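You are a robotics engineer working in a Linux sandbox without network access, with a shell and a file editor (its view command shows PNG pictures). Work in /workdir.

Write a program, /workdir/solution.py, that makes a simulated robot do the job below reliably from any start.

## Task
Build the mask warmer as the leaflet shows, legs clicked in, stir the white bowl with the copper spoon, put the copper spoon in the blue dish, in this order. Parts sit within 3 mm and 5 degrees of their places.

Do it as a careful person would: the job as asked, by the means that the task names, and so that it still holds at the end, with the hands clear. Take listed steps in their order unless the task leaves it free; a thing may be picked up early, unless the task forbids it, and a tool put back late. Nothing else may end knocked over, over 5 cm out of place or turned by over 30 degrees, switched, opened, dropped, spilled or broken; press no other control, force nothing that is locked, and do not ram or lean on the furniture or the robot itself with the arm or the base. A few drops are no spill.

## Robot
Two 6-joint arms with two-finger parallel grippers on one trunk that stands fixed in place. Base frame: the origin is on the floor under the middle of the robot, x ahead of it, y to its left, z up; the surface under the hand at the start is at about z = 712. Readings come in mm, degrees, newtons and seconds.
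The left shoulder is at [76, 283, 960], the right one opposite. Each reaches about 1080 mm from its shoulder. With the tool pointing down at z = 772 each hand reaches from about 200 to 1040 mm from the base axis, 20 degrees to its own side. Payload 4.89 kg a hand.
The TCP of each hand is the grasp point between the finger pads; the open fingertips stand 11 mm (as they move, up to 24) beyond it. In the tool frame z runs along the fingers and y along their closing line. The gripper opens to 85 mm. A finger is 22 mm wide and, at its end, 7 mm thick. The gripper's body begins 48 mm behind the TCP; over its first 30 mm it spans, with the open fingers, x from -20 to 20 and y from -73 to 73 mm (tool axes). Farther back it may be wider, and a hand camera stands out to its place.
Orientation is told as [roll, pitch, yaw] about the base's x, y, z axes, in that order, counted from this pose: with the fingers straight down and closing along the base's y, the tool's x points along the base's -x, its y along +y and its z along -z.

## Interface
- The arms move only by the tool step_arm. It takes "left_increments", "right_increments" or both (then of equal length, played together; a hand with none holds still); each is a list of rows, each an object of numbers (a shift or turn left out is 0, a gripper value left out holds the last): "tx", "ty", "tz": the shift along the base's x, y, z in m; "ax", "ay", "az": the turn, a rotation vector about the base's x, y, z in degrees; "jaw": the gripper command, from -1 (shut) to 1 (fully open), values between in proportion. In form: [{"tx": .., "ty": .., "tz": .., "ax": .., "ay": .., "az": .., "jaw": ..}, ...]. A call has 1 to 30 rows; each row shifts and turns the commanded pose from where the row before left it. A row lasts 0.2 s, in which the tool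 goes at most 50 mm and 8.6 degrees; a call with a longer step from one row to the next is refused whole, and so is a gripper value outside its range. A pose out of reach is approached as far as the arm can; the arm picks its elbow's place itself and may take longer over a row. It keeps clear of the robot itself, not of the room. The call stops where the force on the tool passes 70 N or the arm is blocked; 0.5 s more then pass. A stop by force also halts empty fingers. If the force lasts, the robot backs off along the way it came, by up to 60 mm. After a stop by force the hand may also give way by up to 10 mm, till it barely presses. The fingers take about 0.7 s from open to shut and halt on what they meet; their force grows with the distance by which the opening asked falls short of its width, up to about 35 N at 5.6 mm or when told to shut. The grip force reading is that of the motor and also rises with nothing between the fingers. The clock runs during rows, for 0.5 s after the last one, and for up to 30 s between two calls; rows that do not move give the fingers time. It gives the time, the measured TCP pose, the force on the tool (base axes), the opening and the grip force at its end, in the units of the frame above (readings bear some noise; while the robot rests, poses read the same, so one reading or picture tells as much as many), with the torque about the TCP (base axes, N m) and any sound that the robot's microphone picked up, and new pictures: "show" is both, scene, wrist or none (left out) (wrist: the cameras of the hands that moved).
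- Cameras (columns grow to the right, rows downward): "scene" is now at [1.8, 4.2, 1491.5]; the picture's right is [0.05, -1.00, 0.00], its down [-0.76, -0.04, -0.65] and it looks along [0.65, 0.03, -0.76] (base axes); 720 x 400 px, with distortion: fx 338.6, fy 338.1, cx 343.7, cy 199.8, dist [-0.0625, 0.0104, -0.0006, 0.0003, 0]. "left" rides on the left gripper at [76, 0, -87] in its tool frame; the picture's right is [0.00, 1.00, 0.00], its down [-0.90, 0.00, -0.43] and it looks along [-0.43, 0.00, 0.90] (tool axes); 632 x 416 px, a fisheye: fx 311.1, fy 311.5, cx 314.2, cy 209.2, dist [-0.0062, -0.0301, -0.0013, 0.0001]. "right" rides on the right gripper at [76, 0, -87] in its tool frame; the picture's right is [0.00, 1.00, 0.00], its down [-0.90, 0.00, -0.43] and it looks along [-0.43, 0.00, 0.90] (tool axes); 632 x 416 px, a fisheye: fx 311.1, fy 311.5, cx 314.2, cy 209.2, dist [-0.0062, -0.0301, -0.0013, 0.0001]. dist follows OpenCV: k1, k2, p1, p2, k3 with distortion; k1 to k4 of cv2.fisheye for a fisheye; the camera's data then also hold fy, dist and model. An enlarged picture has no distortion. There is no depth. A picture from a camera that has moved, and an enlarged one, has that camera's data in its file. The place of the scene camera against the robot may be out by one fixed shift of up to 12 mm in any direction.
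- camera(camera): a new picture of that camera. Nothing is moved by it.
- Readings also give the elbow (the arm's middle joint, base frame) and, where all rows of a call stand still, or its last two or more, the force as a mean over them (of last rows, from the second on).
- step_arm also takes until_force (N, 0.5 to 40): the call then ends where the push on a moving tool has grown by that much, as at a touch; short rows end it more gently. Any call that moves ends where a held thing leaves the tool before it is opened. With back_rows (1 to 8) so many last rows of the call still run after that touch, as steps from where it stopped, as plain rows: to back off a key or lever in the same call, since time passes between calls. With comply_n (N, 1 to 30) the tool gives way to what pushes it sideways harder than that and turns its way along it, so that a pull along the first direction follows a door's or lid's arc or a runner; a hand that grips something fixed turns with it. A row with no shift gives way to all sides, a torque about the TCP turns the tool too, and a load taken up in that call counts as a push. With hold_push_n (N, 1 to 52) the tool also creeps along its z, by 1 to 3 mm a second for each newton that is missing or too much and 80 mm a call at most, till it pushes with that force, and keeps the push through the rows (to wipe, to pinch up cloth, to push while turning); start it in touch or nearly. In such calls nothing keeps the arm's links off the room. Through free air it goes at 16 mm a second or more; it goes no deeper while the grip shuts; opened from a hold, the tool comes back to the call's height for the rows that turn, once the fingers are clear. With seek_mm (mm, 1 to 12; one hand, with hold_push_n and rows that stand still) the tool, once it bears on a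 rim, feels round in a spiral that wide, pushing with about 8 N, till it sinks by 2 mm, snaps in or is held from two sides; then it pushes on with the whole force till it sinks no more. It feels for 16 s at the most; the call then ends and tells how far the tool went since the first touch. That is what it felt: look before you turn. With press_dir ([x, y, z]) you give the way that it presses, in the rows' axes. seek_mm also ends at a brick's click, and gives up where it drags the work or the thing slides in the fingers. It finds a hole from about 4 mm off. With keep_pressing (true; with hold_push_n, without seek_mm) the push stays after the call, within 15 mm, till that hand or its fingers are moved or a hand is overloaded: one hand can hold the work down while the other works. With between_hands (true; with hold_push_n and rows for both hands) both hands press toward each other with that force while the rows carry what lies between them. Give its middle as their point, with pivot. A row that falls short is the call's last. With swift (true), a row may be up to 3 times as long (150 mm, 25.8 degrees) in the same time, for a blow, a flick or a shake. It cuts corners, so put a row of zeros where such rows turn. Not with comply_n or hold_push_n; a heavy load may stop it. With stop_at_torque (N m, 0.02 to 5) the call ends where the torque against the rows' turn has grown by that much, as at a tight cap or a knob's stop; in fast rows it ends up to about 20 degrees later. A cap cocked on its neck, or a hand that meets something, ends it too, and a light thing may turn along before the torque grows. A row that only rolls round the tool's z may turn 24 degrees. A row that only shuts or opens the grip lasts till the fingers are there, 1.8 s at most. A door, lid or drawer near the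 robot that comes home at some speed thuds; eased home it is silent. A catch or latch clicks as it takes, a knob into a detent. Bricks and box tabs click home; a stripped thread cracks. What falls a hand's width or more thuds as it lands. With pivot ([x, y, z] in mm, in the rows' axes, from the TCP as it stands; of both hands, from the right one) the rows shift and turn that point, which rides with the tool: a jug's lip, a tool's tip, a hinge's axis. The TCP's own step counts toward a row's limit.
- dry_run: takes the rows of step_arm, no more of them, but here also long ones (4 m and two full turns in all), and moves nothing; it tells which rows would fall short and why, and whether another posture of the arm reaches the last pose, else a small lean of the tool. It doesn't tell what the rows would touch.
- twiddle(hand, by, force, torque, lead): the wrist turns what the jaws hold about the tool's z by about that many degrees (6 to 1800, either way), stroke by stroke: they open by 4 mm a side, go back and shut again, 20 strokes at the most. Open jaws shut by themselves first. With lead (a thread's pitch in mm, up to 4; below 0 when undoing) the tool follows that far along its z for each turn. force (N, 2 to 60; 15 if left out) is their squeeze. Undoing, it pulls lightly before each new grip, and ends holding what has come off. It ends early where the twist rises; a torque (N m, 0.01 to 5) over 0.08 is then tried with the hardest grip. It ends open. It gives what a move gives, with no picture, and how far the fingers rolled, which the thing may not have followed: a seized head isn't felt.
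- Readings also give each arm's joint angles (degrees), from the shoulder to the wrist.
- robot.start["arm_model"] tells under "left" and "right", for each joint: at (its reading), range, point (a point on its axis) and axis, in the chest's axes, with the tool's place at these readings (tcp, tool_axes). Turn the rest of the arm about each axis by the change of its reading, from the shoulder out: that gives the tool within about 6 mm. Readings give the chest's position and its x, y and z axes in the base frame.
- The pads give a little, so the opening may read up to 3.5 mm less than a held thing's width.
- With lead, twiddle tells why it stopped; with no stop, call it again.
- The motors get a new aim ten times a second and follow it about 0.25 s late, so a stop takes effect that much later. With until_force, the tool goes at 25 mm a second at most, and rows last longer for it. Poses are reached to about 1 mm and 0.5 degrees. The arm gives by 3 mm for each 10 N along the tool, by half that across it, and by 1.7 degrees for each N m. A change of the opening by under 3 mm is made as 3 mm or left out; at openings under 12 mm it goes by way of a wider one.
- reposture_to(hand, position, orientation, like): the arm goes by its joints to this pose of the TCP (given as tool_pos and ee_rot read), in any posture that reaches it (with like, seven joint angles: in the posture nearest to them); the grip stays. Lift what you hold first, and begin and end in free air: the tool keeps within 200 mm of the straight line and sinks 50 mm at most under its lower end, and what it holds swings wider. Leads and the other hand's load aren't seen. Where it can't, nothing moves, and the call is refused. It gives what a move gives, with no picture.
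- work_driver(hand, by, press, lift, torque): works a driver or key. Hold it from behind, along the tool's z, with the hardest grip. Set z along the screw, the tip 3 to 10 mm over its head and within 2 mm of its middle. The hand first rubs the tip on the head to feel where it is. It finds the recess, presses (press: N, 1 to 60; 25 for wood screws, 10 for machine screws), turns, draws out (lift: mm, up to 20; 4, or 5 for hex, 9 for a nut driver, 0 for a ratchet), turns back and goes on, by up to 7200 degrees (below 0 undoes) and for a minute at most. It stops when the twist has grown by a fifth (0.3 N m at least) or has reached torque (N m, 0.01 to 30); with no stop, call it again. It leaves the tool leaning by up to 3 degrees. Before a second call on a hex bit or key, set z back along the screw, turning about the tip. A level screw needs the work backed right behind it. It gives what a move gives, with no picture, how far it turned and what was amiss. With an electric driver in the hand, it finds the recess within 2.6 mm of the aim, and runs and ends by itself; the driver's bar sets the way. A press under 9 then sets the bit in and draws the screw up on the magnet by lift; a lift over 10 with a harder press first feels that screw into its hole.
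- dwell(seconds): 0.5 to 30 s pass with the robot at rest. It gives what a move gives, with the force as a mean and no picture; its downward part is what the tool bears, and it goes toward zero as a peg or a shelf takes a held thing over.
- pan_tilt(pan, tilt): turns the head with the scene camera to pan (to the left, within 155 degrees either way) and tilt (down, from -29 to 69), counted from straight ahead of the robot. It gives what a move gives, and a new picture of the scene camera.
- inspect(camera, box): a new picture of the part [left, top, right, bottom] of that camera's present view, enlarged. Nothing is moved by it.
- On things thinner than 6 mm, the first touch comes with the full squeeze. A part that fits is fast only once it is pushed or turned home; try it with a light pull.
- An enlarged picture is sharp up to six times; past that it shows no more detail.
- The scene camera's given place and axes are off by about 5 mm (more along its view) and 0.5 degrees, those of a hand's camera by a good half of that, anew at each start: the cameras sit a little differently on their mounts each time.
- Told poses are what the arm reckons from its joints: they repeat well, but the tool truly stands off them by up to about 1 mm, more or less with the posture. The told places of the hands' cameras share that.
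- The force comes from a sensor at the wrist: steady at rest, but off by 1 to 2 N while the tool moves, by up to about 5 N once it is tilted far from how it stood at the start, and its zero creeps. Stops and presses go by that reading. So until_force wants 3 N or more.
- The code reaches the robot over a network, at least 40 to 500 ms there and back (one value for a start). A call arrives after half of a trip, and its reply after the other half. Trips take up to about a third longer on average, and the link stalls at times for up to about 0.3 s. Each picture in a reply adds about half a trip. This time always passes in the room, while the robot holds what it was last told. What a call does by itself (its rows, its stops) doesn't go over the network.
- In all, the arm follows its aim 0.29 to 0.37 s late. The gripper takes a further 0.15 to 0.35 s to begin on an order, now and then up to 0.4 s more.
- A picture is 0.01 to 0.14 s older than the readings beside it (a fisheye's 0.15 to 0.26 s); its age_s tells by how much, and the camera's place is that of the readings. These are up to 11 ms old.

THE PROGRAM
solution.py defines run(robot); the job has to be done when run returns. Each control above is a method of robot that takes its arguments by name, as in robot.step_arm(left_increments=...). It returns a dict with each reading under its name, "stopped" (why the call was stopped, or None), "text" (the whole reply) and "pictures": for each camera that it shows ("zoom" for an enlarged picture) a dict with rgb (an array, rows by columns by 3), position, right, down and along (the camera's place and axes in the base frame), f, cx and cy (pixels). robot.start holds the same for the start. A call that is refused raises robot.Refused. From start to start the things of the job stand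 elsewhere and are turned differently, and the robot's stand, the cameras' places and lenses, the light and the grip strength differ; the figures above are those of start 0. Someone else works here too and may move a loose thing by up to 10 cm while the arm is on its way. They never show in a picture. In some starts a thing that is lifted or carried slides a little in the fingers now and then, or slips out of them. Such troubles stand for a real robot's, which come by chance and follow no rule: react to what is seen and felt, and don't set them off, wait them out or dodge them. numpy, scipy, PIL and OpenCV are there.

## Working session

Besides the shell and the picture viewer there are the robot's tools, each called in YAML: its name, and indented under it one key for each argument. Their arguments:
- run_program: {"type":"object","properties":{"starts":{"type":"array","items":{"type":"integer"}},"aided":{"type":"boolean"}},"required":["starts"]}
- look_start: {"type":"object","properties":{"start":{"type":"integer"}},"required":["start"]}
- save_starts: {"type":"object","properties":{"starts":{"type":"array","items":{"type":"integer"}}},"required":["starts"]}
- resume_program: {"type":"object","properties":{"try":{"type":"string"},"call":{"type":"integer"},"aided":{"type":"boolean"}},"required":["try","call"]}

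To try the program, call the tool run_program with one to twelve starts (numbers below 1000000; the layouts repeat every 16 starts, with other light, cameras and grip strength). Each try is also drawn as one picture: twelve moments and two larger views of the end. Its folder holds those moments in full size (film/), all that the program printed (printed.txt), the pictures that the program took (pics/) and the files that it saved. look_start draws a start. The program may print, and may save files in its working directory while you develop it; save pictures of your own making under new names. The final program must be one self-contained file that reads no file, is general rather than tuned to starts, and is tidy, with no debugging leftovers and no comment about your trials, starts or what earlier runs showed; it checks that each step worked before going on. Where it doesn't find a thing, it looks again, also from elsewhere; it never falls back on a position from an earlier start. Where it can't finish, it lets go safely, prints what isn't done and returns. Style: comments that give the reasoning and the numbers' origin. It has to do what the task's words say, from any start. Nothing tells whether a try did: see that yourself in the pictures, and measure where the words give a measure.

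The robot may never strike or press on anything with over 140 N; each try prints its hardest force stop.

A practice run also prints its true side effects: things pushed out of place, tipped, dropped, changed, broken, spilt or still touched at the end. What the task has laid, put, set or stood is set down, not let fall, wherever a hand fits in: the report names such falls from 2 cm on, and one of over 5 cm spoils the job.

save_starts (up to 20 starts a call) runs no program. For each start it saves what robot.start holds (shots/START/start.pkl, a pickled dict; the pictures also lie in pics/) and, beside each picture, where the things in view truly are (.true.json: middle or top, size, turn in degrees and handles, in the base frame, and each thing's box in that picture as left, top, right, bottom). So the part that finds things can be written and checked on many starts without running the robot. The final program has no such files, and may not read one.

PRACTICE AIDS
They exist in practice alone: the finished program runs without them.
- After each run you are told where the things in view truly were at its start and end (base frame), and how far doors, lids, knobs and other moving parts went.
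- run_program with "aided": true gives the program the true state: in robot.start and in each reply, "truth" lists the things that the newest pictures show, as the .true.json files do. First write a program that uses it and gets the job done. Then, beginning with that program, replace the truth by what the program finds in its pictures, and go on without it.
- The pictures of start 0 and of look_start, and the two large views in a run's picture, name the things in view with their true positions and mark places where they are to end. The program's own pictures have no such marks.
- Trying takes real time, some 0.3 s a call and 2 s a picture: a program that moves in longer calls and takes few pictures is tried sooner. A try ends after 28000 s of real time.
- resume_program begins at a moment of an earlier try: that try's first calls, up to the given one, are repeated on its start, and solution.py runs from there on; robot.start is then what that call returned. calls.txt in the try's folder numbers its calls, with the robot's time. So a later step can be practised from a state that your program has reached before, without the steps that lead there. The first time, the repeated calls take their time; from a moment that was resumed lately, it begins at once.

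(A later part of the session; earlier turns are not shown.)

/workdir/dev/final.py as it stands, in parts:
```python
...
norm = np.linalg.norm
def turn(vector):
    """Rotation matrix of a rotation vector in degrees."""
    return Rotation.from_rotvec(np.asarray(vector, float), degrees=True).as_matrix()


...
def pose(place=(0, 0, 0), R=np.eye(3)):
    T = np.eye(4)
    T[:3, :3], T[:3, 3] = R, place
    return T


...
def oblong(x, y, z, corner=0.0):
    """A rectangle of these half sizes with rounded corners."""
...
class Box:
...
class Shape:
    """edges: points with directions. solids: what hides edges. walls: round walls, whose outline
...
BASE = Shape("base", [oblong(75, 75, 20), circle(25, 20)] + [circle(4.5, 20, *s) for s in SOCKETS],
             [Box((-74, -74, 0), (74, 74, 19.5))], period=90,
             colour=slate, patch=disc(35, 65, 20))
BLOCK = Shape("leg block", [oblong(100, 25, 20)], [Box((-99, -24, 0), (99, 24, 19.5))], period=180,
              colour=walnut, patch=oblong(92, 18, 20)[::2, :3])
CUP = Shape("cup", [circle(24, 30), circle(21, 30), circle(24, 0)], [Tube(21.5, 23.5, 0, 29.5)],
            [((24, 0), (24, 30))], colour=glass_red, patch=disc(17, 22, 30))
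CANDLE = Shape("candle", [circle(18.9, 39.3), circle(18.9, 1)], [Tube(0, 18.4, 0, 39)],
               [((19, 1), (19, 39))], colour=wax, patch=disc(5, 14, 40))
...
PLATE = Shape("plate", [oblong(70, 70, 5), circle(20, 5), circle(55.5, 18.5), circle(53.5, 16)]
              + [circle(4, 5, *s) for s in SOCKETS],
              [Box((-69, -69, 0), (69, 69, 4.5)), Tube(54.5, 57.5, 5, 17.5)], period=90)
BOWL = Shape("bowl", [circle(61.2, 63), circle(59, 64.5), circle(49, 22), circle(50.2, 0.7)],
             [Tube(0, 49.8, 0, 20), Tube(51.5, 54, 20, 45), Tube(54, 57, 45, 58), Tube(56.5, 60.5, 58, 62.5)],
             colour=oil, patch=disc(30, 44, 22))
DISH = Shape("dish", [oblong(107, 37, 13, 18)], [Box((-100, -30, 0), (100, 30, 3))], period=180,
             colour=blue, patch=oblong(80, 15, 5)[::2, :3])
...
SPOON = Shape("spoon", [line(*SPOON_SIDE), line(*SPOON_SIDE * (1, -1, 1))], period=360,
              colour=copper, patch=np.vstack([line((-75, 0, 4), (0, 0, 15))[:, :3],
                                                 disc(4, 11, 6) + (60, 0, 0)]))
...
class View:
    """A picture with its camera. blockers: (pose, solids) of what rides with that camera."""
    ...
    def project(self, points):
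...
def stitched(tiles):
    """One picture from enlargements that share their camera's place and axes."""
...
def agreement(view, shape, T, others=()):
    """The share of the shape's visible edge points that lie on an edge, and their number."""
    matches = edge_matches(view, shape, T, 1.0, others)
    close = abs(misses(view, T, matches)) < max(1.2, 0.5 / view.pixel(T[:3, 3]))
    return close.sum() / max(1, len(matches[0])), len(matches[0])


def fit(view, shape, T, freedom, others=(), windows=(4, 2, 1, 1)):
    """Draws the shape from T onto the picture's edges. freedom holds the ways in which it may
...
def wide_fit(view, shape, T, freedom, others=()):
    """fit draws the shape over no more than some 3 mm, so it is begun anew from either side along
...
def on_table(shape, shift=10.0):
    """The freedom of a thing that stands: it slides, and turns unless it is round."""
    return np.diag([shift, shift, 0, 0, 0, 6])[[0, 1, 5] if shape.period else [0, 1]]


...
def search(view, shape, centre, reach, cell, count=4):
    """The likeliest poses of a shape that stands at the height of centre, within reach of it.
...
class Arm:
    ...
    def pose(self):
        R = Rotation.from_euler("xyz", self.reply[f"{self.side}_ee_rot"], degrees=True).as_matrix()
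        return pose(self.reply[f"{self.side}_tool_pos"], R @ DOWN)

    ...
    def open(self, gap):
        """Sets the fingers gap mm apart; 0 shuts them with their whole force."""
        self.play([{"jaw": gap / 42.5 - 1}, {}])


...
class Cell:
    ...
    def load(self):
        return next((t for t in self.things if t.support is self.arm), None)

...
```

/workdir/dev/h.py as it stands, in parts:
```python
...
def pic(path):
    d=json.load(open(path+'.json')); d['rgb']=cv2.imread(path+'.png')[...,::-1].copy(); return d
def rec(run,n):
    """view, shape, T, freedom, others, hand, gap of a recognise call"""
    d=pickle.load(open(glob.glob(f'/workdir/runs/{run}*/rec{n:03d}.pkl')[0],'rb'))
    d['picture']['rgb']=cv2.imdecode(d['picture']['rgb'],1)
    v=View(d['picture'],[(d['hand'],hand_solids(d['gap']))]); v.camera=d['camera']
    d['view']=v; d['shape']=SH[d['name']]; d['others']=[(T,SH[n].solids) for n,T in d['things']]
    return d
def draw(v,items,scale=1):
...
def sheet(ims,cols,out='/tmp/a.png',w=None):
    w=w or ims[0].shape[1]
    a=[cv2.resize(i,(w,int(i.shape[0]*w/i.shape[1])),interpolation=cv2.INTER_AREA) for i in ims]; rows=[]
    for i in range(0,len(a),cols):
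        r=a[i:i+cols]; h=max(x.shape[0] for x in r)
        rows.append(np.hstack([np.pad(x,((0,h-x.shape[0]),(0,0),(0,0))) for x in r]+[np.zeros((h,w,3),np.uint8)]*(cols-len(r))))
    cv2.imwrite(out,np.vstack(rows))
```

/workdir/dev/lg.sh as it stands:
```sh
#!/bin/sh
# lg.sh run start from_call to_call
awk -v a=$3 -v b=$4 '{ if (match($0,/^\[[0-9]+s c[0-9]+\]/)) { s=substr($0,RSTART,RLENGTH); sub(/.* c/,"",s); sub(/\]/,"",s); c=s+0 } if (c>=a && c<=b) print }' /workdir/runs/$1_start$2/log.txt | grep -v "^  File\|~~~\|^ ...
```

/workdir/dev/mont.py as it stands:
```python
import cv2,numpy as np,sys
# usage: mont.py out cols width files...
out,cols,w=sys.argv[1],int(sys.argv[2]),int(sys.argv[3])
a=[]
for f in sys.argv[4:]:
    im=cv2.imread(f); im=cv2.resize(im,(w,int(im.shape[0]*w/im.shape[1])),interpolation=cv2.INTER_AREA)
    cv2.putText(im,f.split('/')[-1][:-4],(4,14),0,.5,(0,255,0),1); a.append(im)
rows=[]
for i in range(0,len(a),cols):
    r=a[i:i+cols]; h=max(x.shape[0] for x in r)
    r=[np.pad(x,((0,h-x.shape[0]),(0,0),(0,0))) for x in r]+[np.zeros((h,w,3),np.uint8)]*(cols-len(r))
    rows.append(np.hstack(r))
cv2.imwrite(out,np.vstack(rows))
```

View /tmp/a.png

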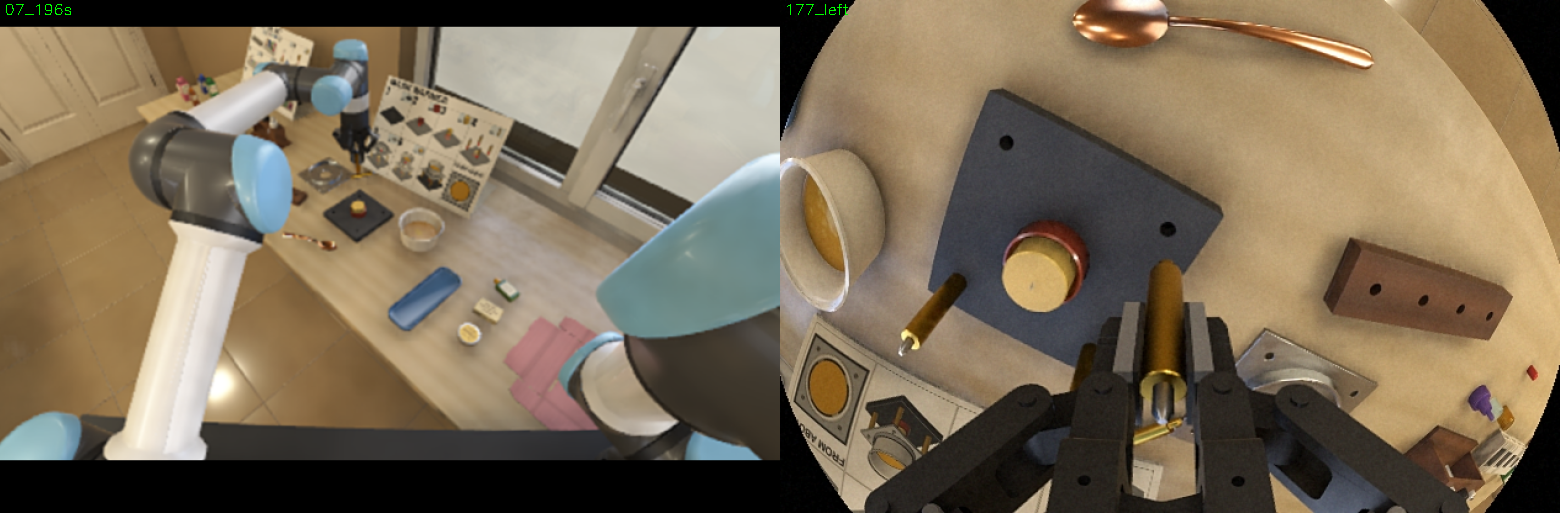

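```bash
cd /workdir/dev; python - <<'EOF'
import json,glob,numpy as np
for s in range(16):
    seen={}
    for f in glob.glob(f'/workdir/shots/{s}/pics/*.true.json'):
        d=json.load(open(f))
        for t in (d if isinstance(d,list) else d.get('things',d)):
            if t['name'] in('leaflet','warmer base'): seen[t['name']]=t
    L=seen.get('leaflet'); B=json.load(open('layouts.json'))[s]['base']
    if L:
        a=np.radians(L['yaw']); d=np.array(B[:2])-L['centre'][:2]
        print(s,{k:v for k,v in L.items() if k not in('name','box')},'base in its frame',(np.array([[np.cos(a),np.sin(a)],[-np.sin(a),np.cos(a)]])@d).round())
EOF
grep -n "#.*leg ok\|TROUBLE" ../runs/036_start36/log.txt | tail -22 | cut -c1-120 | head -8; python mont.py /tmp/a.png 2 780 ../runs/038_start41/film/00*.png ../runs/036_start36/film/09*.png
```

```text
0 {'centre': [995.0, -173.0, 845.0], 'size': [420.0, 193.0, 265.0], 'yaw': -120.0, 'tilt': 0, 'foot_top_z': [712.0, 977.0]} base in its frame [ -33. -281.]
1 {'centre': [961.0, -188.0, 845.0], 'size': [420.0, 193.0, 265.0], 'yaw': -140.0, 'tilt': 0, 'foot_top_z': [712.0, 977.0]} base in its frame [ -20. -269.]
2 {'centre': [766.0, -386.0, 845.0], 'size': [420.0, 193.0, 265.0], 'yaw': -142.0, 'tilt': 0, 'foot_top_z': [712.0, 977.0]} base in its frame [ -88. -282.]
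5 {'centre': [857.0, -153.0, 845.0], 'size': [420.0, 193.0, 265.0], 'yaw': -136.0, 'tilt': 0, 'foot_top_z': [712.0, 977.0]} base in its frame [  63. -268.]
6 {'centre': [783.0, -269.0, 845.0], 'size': [420.0, 193.0, 265.0], 'yaw': -129.0, 'tilt': 0, 'foot_top_z': [712.0, 977.0]} base in its frame [-102. -238.]
10 {'centre': [831.0, -346.0, 845.0], 'size': [420.0, 193.0, 265.0], 'yaw': -128.0, 'tilt': 0, 'foot_top_z': [712.0, 977.0]} base in its frame [ -75. -229.]
13 {'centre': [978.0, -299.0, 845.0], 'size': [420.0, 193.0, 265.0], 'yaw': -140.0, 'tilt': 0, 'foot_top_z': [712.0, 977.0]} base in its frame [  17. -307.]
14 {'centre': [899.0, -267.0, 845.0], 'size': [420.0, 193.0, 265.0], 'yaw': -138.0, 'tilt': 0, 'foot_top_z': [712.0, 977.0]} base in its frame [ -81. -233.]
15 {'centre': [877.0, -260.0, 845.0], 'size': [420.0, 193.0, 265.0], 'yaw': -128.0, 'tilt': 0, 'foot_top_z': [712.0, 977.0]} base in its frame [ -91. -299.]
94:[261s c143] #41 confirm leg ok (885.6,370.2,720.8 y32.0 t0.0) d=[ 1.1 -0.   0. ] r=[ 0.  0. -0.] ag=0.99/96 col=1.00
96:[266s c146] #42 confirm leg ok (885.2,370.6,720.8 y32.0 t0.0) d=[-0.4  0.4  0. ] r=[ 0.  0. -0.] ag=0.99/96 col=1.00
98:[272s c149] #43 confirm leg ok (885.4,370.4,720.8 y32.0 t0.0) d=[ 0.2 -0.2  0. ] r=[ 0.  0. -0.] ag=1.00/95 col=1.00
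100:[277s c152] #44 check_load leg ok (885.7,370.9,748.8 y32.0 t1.6) d=[ 0.2 -0.  -0.3] r=[-0.  0. -0.] ag=1.00/61 col=1
104:[281s c153] TROUBLE stopped in row 18 (left hand): the held thing left the tool; the commanded pose is now the measu
108:[288s c158] #45 spot leg ok (732.1,104.9,711.8 y0.0 t0.0) d=[-2.7  1.6  0. ] r=[0. 0. 0.] ag=0.94/70 col=1.00
110:[292s c161] #46 confirm leg ok (732.0,105.6,711.8 y0.0 t0.0) d=[-0.   0.7  0. ] r=[0. 0. 0.] ag=0.90/40 col=1.00
112:[298s c164] #47 confirm leg ok (731.8,105.5,711.8 y0.0 t0.0) d=[-0.3 -0.1  0. ] r=[0. 0. 0.] ag=0.95/40 col=1.00
```

View /tmp/a.png

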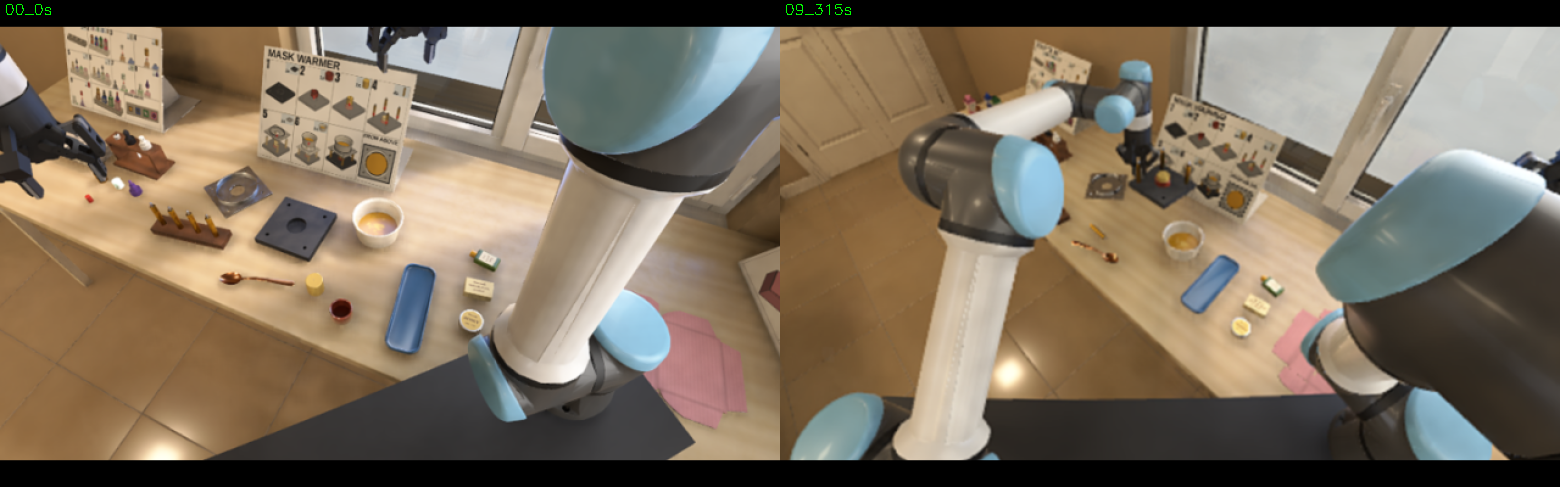

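```bash
cd /workdir/dev; cat > recs.py <<'EOF'
import re
def recs(run,name,who=None,ok='ok'):
    out=[]
    for f in sorted(glob.glob(f'/workdir/runs/{run}*/log.txt')):
        for l in open(f):
            m=re.search(r'#(\d+) (\w+) ([a-z ]+?) (ok|NO) ',l)
            if m and m[3]==name and (who is None or m[2] in who) and m[4] in ok:
                d=rec(f.split('/')[-2]+'/../'+f.split('/')[-2],int(m[1])); d['id']=f.split('start')[1][:-8]+'#'+m[1]+m[2][:2]; out.append(d)
    return out
EOF
cat > t9.py <<'EOF'
exec(open('h.py').read()); exec(open('recs.py').read())
R=[d for d in recs('038','dish') if not d['id'].startswith(('45','52'))]
print(len(R))
def score(hx,hy,z,c):
    sh=Shape('d',[oblong(hx,hy,z,c)],[Box((-100,-30,0),(100,30,3))],period=180)
    a=[agreement(d['view'],sh,fit(d['view'],sh,d['F'],on_table(sh,5),d['others']),d['others'])[0] for d in R]
    return np.round([np.mean(a),np.min(a)],2)
for p in [(107,37,13,18),(106,36,13,18),(106.5,36.5,13,18),(107,37,11,18),(107,37,9,18),(106,36,11,18),(106,36,9,18),(105,35,11,17),(106,36,12,20),(106,36,12,16),(105.5,35.5,13,18)]: print(p,score(*p))
S=[d for d in recs('038_start45','spoon',('spot','confirm'),'okNO') if int(d['id'][3:-2])>=67]
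for pitch,z in [(0,16),(2,16.5),(4,17),(6,17),(8,17.5),(4,15.5),(6,18.5)]:
    rest=pose((0,0,z),turn((0,pitch,0))@turn((180,0,0)))
    a=[agreement(d['view'],SPOON,wide_fit(d['view'],SPOON,d['F']@rest,on_table(SPOON,3),d['others']),d['others'])[0] for d in S[:14]]
    print(pitch,z,np.round(a,2),round(np.mean(a),2))
EOF
python t9.py
```

```text
28
(107, 37, 13, 18) [0.69 0.48]
(106, 36, 13, 18) [0.83 0.52]
(106.5, 36.5, 13, 18) [0.69 0.5 ]
(107, 37, 11, 18) [0.67 0.51]
(107, 37, 9, 18) [0.76 0.5 ]
(106, 36, 11, 18) [0.86 0.61]
(106, 36, 9, 18) [0.82 0.58]
(105, 35, 11, 17) [0.83 0.45]
(106, 36, 12, 20) [0.9  0.54]
(106, 36, 12, 16) [0.86 0.47]
(105.5, 35.5, 13, 18) [0.87 0.53]
0 16 [0.85 0.78 0.77 0.93 0.68 0.61 0.96 0.67 0.52 0.67 0.52 0.58 0.52 0.55] 0.69
2 16.5 [0.81 0.76 0.72 0.93 0.7  0.71 0.93 0.73 0.71 0.64 0.62 0.67 0.58 0.59] 0.72
4 17 [0.83 0.76 0.7  0.92 0.68 0.79 0.96 0.78 0.81 0.73 0.62 0.74 0.63 0.65] 0.76
6 17 [0.81 0.77 0.63 0.96 0.81 0.88 0.95 0.86 0.86 0.67 0.8  0.66 0.8  0.7 ] 0.8
8 17.5 [0.82 0.74 0.7  0.96 0.83 0.78 0.98 0.83 0.75 0.69 0.77 0.71 0.74 0.57] 0.78
4 15.5 [0.8  0.73 0.69 0.94 0.73 0.79 0.93 0.8  0.76 0.75 0.61 0.75 0.6  0.64] 0.75
6 18.5 [0.83 0.76 0.67 0.97 0.81 0.85 0.96 0.8  0.87 0.7  0.8  0.7  0.78 0.7 ] 0.8
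```

```bash
cd /workdir/dev; cat > t9.py <<'EOF'
exec(open('h.py').read()); exec(open('recs.py').read())
R=[d for d in recs('038','dish') if not d['id'].startswith(('45','52'))]
def score(hx,hy,z,c):
    sh=Shape('d',[oblong(hx,hy,z,c)],[Box((-100,-30,0),(100,30,3))],period=180)
    a=[agreement(d['view'],sh,wide_fit(d['view'],sh,d['F'],on_table(sh,1.5)*[1,1,1,1,1,.1],d['others']),d['others'])[0] for d in R]
    return np.round([np.mean(a),np.min(a),np.percentile(a,20)],2)
for p in [(106,36,12,20),(106,36,11,20),(106,36,11,22),(105.5,35.7,11,20),(106,36,10,20),(106.5,36,11,21)]: print(p,score(*p))
EOF
python t9.py; cp p2_shapes.py p2.bak; cp p3_vision.py p3.bak; cp p5_world.py p5.bak; cp p6_job.py p6.bak; ./lg.sh 038 42 14 32 150 | grep "#"; ./lg.sh 038 54 20 36 150 | grep "#"
```

```text
(106, 36, 12, 20) [0.95 0.87 0.92]
(106, 36, 11, 20) [0.92 0.72 0.89]
(106, 36, 11, 22) [0.92 0.75 0.91]
(105.5, 35.7, 11, 20) [0.88 0.68 0.87]
(106, 36, 10, 20) [0.88 0.71 0.85]
(106.5, 36, 11, 21) [0.93 0.73 0.89]
[44s c17] #2 calibrate base ok (695.6,-142.6,710.3 y45.3 t0.2) d=[ 0.3 -0.6 -1.7] r=[-0.1 0.2 -0.6] ag=0.81/355 col=1.00
[51s c19] #3 calibrate base ok (694.3,-147.1,710.5 y45.3 t0.3) d=[ 0.2 0. -1.5] r=[-0.2 -0.1 -0.6] ag=0.80/355 col=1.00
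[58s c21] #4 calibrate base ok (699.0,-148.6,710.2 y45.2 t0.2) d=[ 0.2 0.1 -1.8] r=[ 0.1 -0.2 -0.6] ag=0.81/355 col=1.00
[66s c24] #5 spot cup ok (508.5,-147.2,712.0 y0.0 t0.0) d=[ 1.1 -1.8 0. ] r=[0. 0. 0.] ag=0.55/201 col=0.71
[71s c27] #6 confirm cup ok (509.8,-148.4,712.0 y0.0 t0.0) d=[ 1.3 -1.2 0. ] r=[0. 0. 0.] ag=0.96/198 col=0.75
[76s c30] #7 confirm cup ok (509.6,-148.4,712.0 y0.0 t0.0) d=[-0.2 -0. 0. ] r=[0. 0. 0.] ag=0.96/198 col=0.75
[57s c20] #4 calibrate base ok (662.8,-42.2,710.6 y44.9 t0.1) d=[ 0.2 0.2 -1.5] r=[ 0. -0.1 0.7] ag=0.82/355 col=1.00
[65s c23] #5 spot cup ok (394.9,-53.3,712.1 y0.0 t0.0) d=[ 1.5 -1.3 0. ] r=[0. 0. 0.] ag=0.99/201 col=0.75
[71s c26] #6 confirm cup NO (391.0,-59.4,712.1 y0.0 t0.0) d=[-4. -6.1 0. ] r=[0. 0. 0.] ag=0.01/199 col=0.00
[78s c30] #7 spot cup NO (430.2,-79.9,712.1 y0.0 t0.0) d=[ 1.1 -1. 0. ] r=[0. 0. 0.] ag=0.15/202 col=0.20
[78s c30] #8 spot cup NO (421.1,-79.6,712.1 y0.0 t0.0) d=[2. 0.7 0. ] r=[0. 0. 0.] ag=0.06/202 col=0.24
[78s c30] #9 spot cup NO (424.7,-73.1,712.1 y0.0 t0.0) d=[ 1.2 -2.7 0. ] r=[0. 0. 0.] ag=0.10/202 col=0.24
[78s c30] #10 spot cup NO (412.7,-15.8,712.1 y0.0 t0.0) d=[-2.2 3.2 0. ] r=[0. 0. 0.] ag=0.04/200 col=0.00
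[82s c32] #11 spot cup ok (458.8,-100.5,712.1 y0.0 t0.0) d=[ 1.5 -2.4 0. ] r=[0. 0. 0.] ag=0.55/203 col=0.71
[88s c35] #12 confirm cup ok (458.7,-101.5,712.1 y0.0 t0.0) d=[-0.1 -0.9 0. ] r=[0. 0. 0.] ag=0.91/199 col=0.63
```

```bash
cd /workdir/dev; cat > t10.py <<'EOF'
exec(open('h.py').read())
LAY=json.load(open('layouts.json'))
from multiprocessing import Pool
def one(r):
    s=int(r.split('start')[1]); L=LAY[s%16]
    fs=sorted(glob.glob(r+'/pics/*_zoom.png'))[:4]
    ov=View(stitched([pic(f[:-4]) for f in fs])); out=[]
    for sh,k in ((BASE,'base'),(CUP,'cup'),(CANDLE,'candle'),(BLOCK,'block'),(PLATE,'plate'),(BOWL,'bowl'),(SPOON,'spoon'),(DISH,'dish')):
        if not L.get(k): continue
        found=search(ov,sh,np.array([700,0,712.]),480,2.5 if sh.period else 2,8)
        fr=[*np.diag([10,10,0,0,0,6.])[[0,1,5]],(0,0,8,0,0,0)]
        m=[(sc,agreement(ov,sh,fit(ov,sh,T,fr))[0],norm(T[:2,3]-L[k][:2])<25,T) for sc,T in found]
        t=max([(a*b,a,b) for a,b,c,_ in m if c],default=(0,0,0)); f=max([(a*b,a,b,tuple(T[:2,3].round())) for a,b,c,T in m if not c])
        if t[0]<1.35*f[0]: out.append(f"{k} true {t[1]:.2f}x{t[2]:.2f} false {f[1]:.2f}x{f[2]:.2f} at {f[3][0]:.0f},{f[3][1]:.0f}")
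    return s,out
cv2.setNumThreads(1)
with Pool(4) as p:
    for s,o in p.imap(one,sorted(glob.glob('/workdir/runs/03[4568]_*'))):
        if o: print(s,o)
EOF
nproc; python -c "
import json;print(json.load(open('layouts.json'))[2])"; time python t10.py
```

```text
2
{'base': [662, -110, -135], 'cup': [446.0, -98.0, 139.0], 'candle': [384.0, -167.0, -36.0], 'plate': [898.0, 80.0, 164.0], 'bowl': [536.0, -250.0, -60.0], 'spoon': [533.0, 0.0, 87.0], 'dish': [372, -305, -40], 'leaflet': [766.0, -386.0, -142.0], 'block': [709.25, 128.0, -151.0]}
53 ['spoon true 0.62x0.88 false 0.61x0.72 at 1028,375']
34 ['spoon true 0.46x0.71 false 0.59x0.67 at 780,158']
35 ['block true 0.00x0.00 false 0.60x0.76 at 818,258']
36 ['block true 0.63x0.68 false 0.40x0.81 at 1128,408', 'spoon true 0.63x0.88 false 0.58x0.70 at 892,378']
41 ['spoon true 0.63x0.90 false 0.57x0.73 at 1000,305']
43 ['spoon true 0.61x0.75 false 0.51x0.72 at 910,292']
49 ['spoon true 0.55x0.70 false 0.62x0.67 at 948,415']
50 ['spoon true 0.54x0.57 false 0.57x0.66 at 780,155']
51 ['block true 0.00x0.00 false 0.60x0.76 at 808,240', 'dish true 0.39x0.48 false 0.85x0.64 at 520,-238']
52 ['spoon true 0.57x0.69 false 0.56x0.63 at 842,330']
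real	0m48.636s
user	1m35.355s
sys	0m0.792s
```

```bash
cd /workdir/dev; cat > t11.py <<'EOF'
exec(open('h.py').read())
LAY=json.load(open('layouts.json')); ims=[]
for r,p in (('035_start53',(1028,375)),('038_start41',(1000,305)),('038_start49',(948,415)),('038_start50',(780,155))):
    s=int(r.split('start')[1]); L=LAY[s%16]
    ov=View(stitched([pic(f[:-4]) for f in sorted(glob.glob('../runs/'+r+'/pics/*_zoom.png'))[:4]]))
    found=search(ov,SPOON,np.array([700,0,712.]),480,2.5,8); fr=[*on_table(SPOON),(0,0,8,0,0,0)]
    for q in (p,L['spoon'][:2]):
        T=fit(ov,SPOON,min(found,key=lambda f:norm(f[1][:2,3]-q))[1],fr)
        im=draw(ov,[(SPOON,T)],2); c=(ov.project(T[:3,3])*2).astype(int); ims.append(im[max(0,c[1]-130):c[1]+130,max(0,c[0]-195):c[0]+195])
sheet(ims,4,w=390)
EOF
python t11.py
```

```text
(no output)
```

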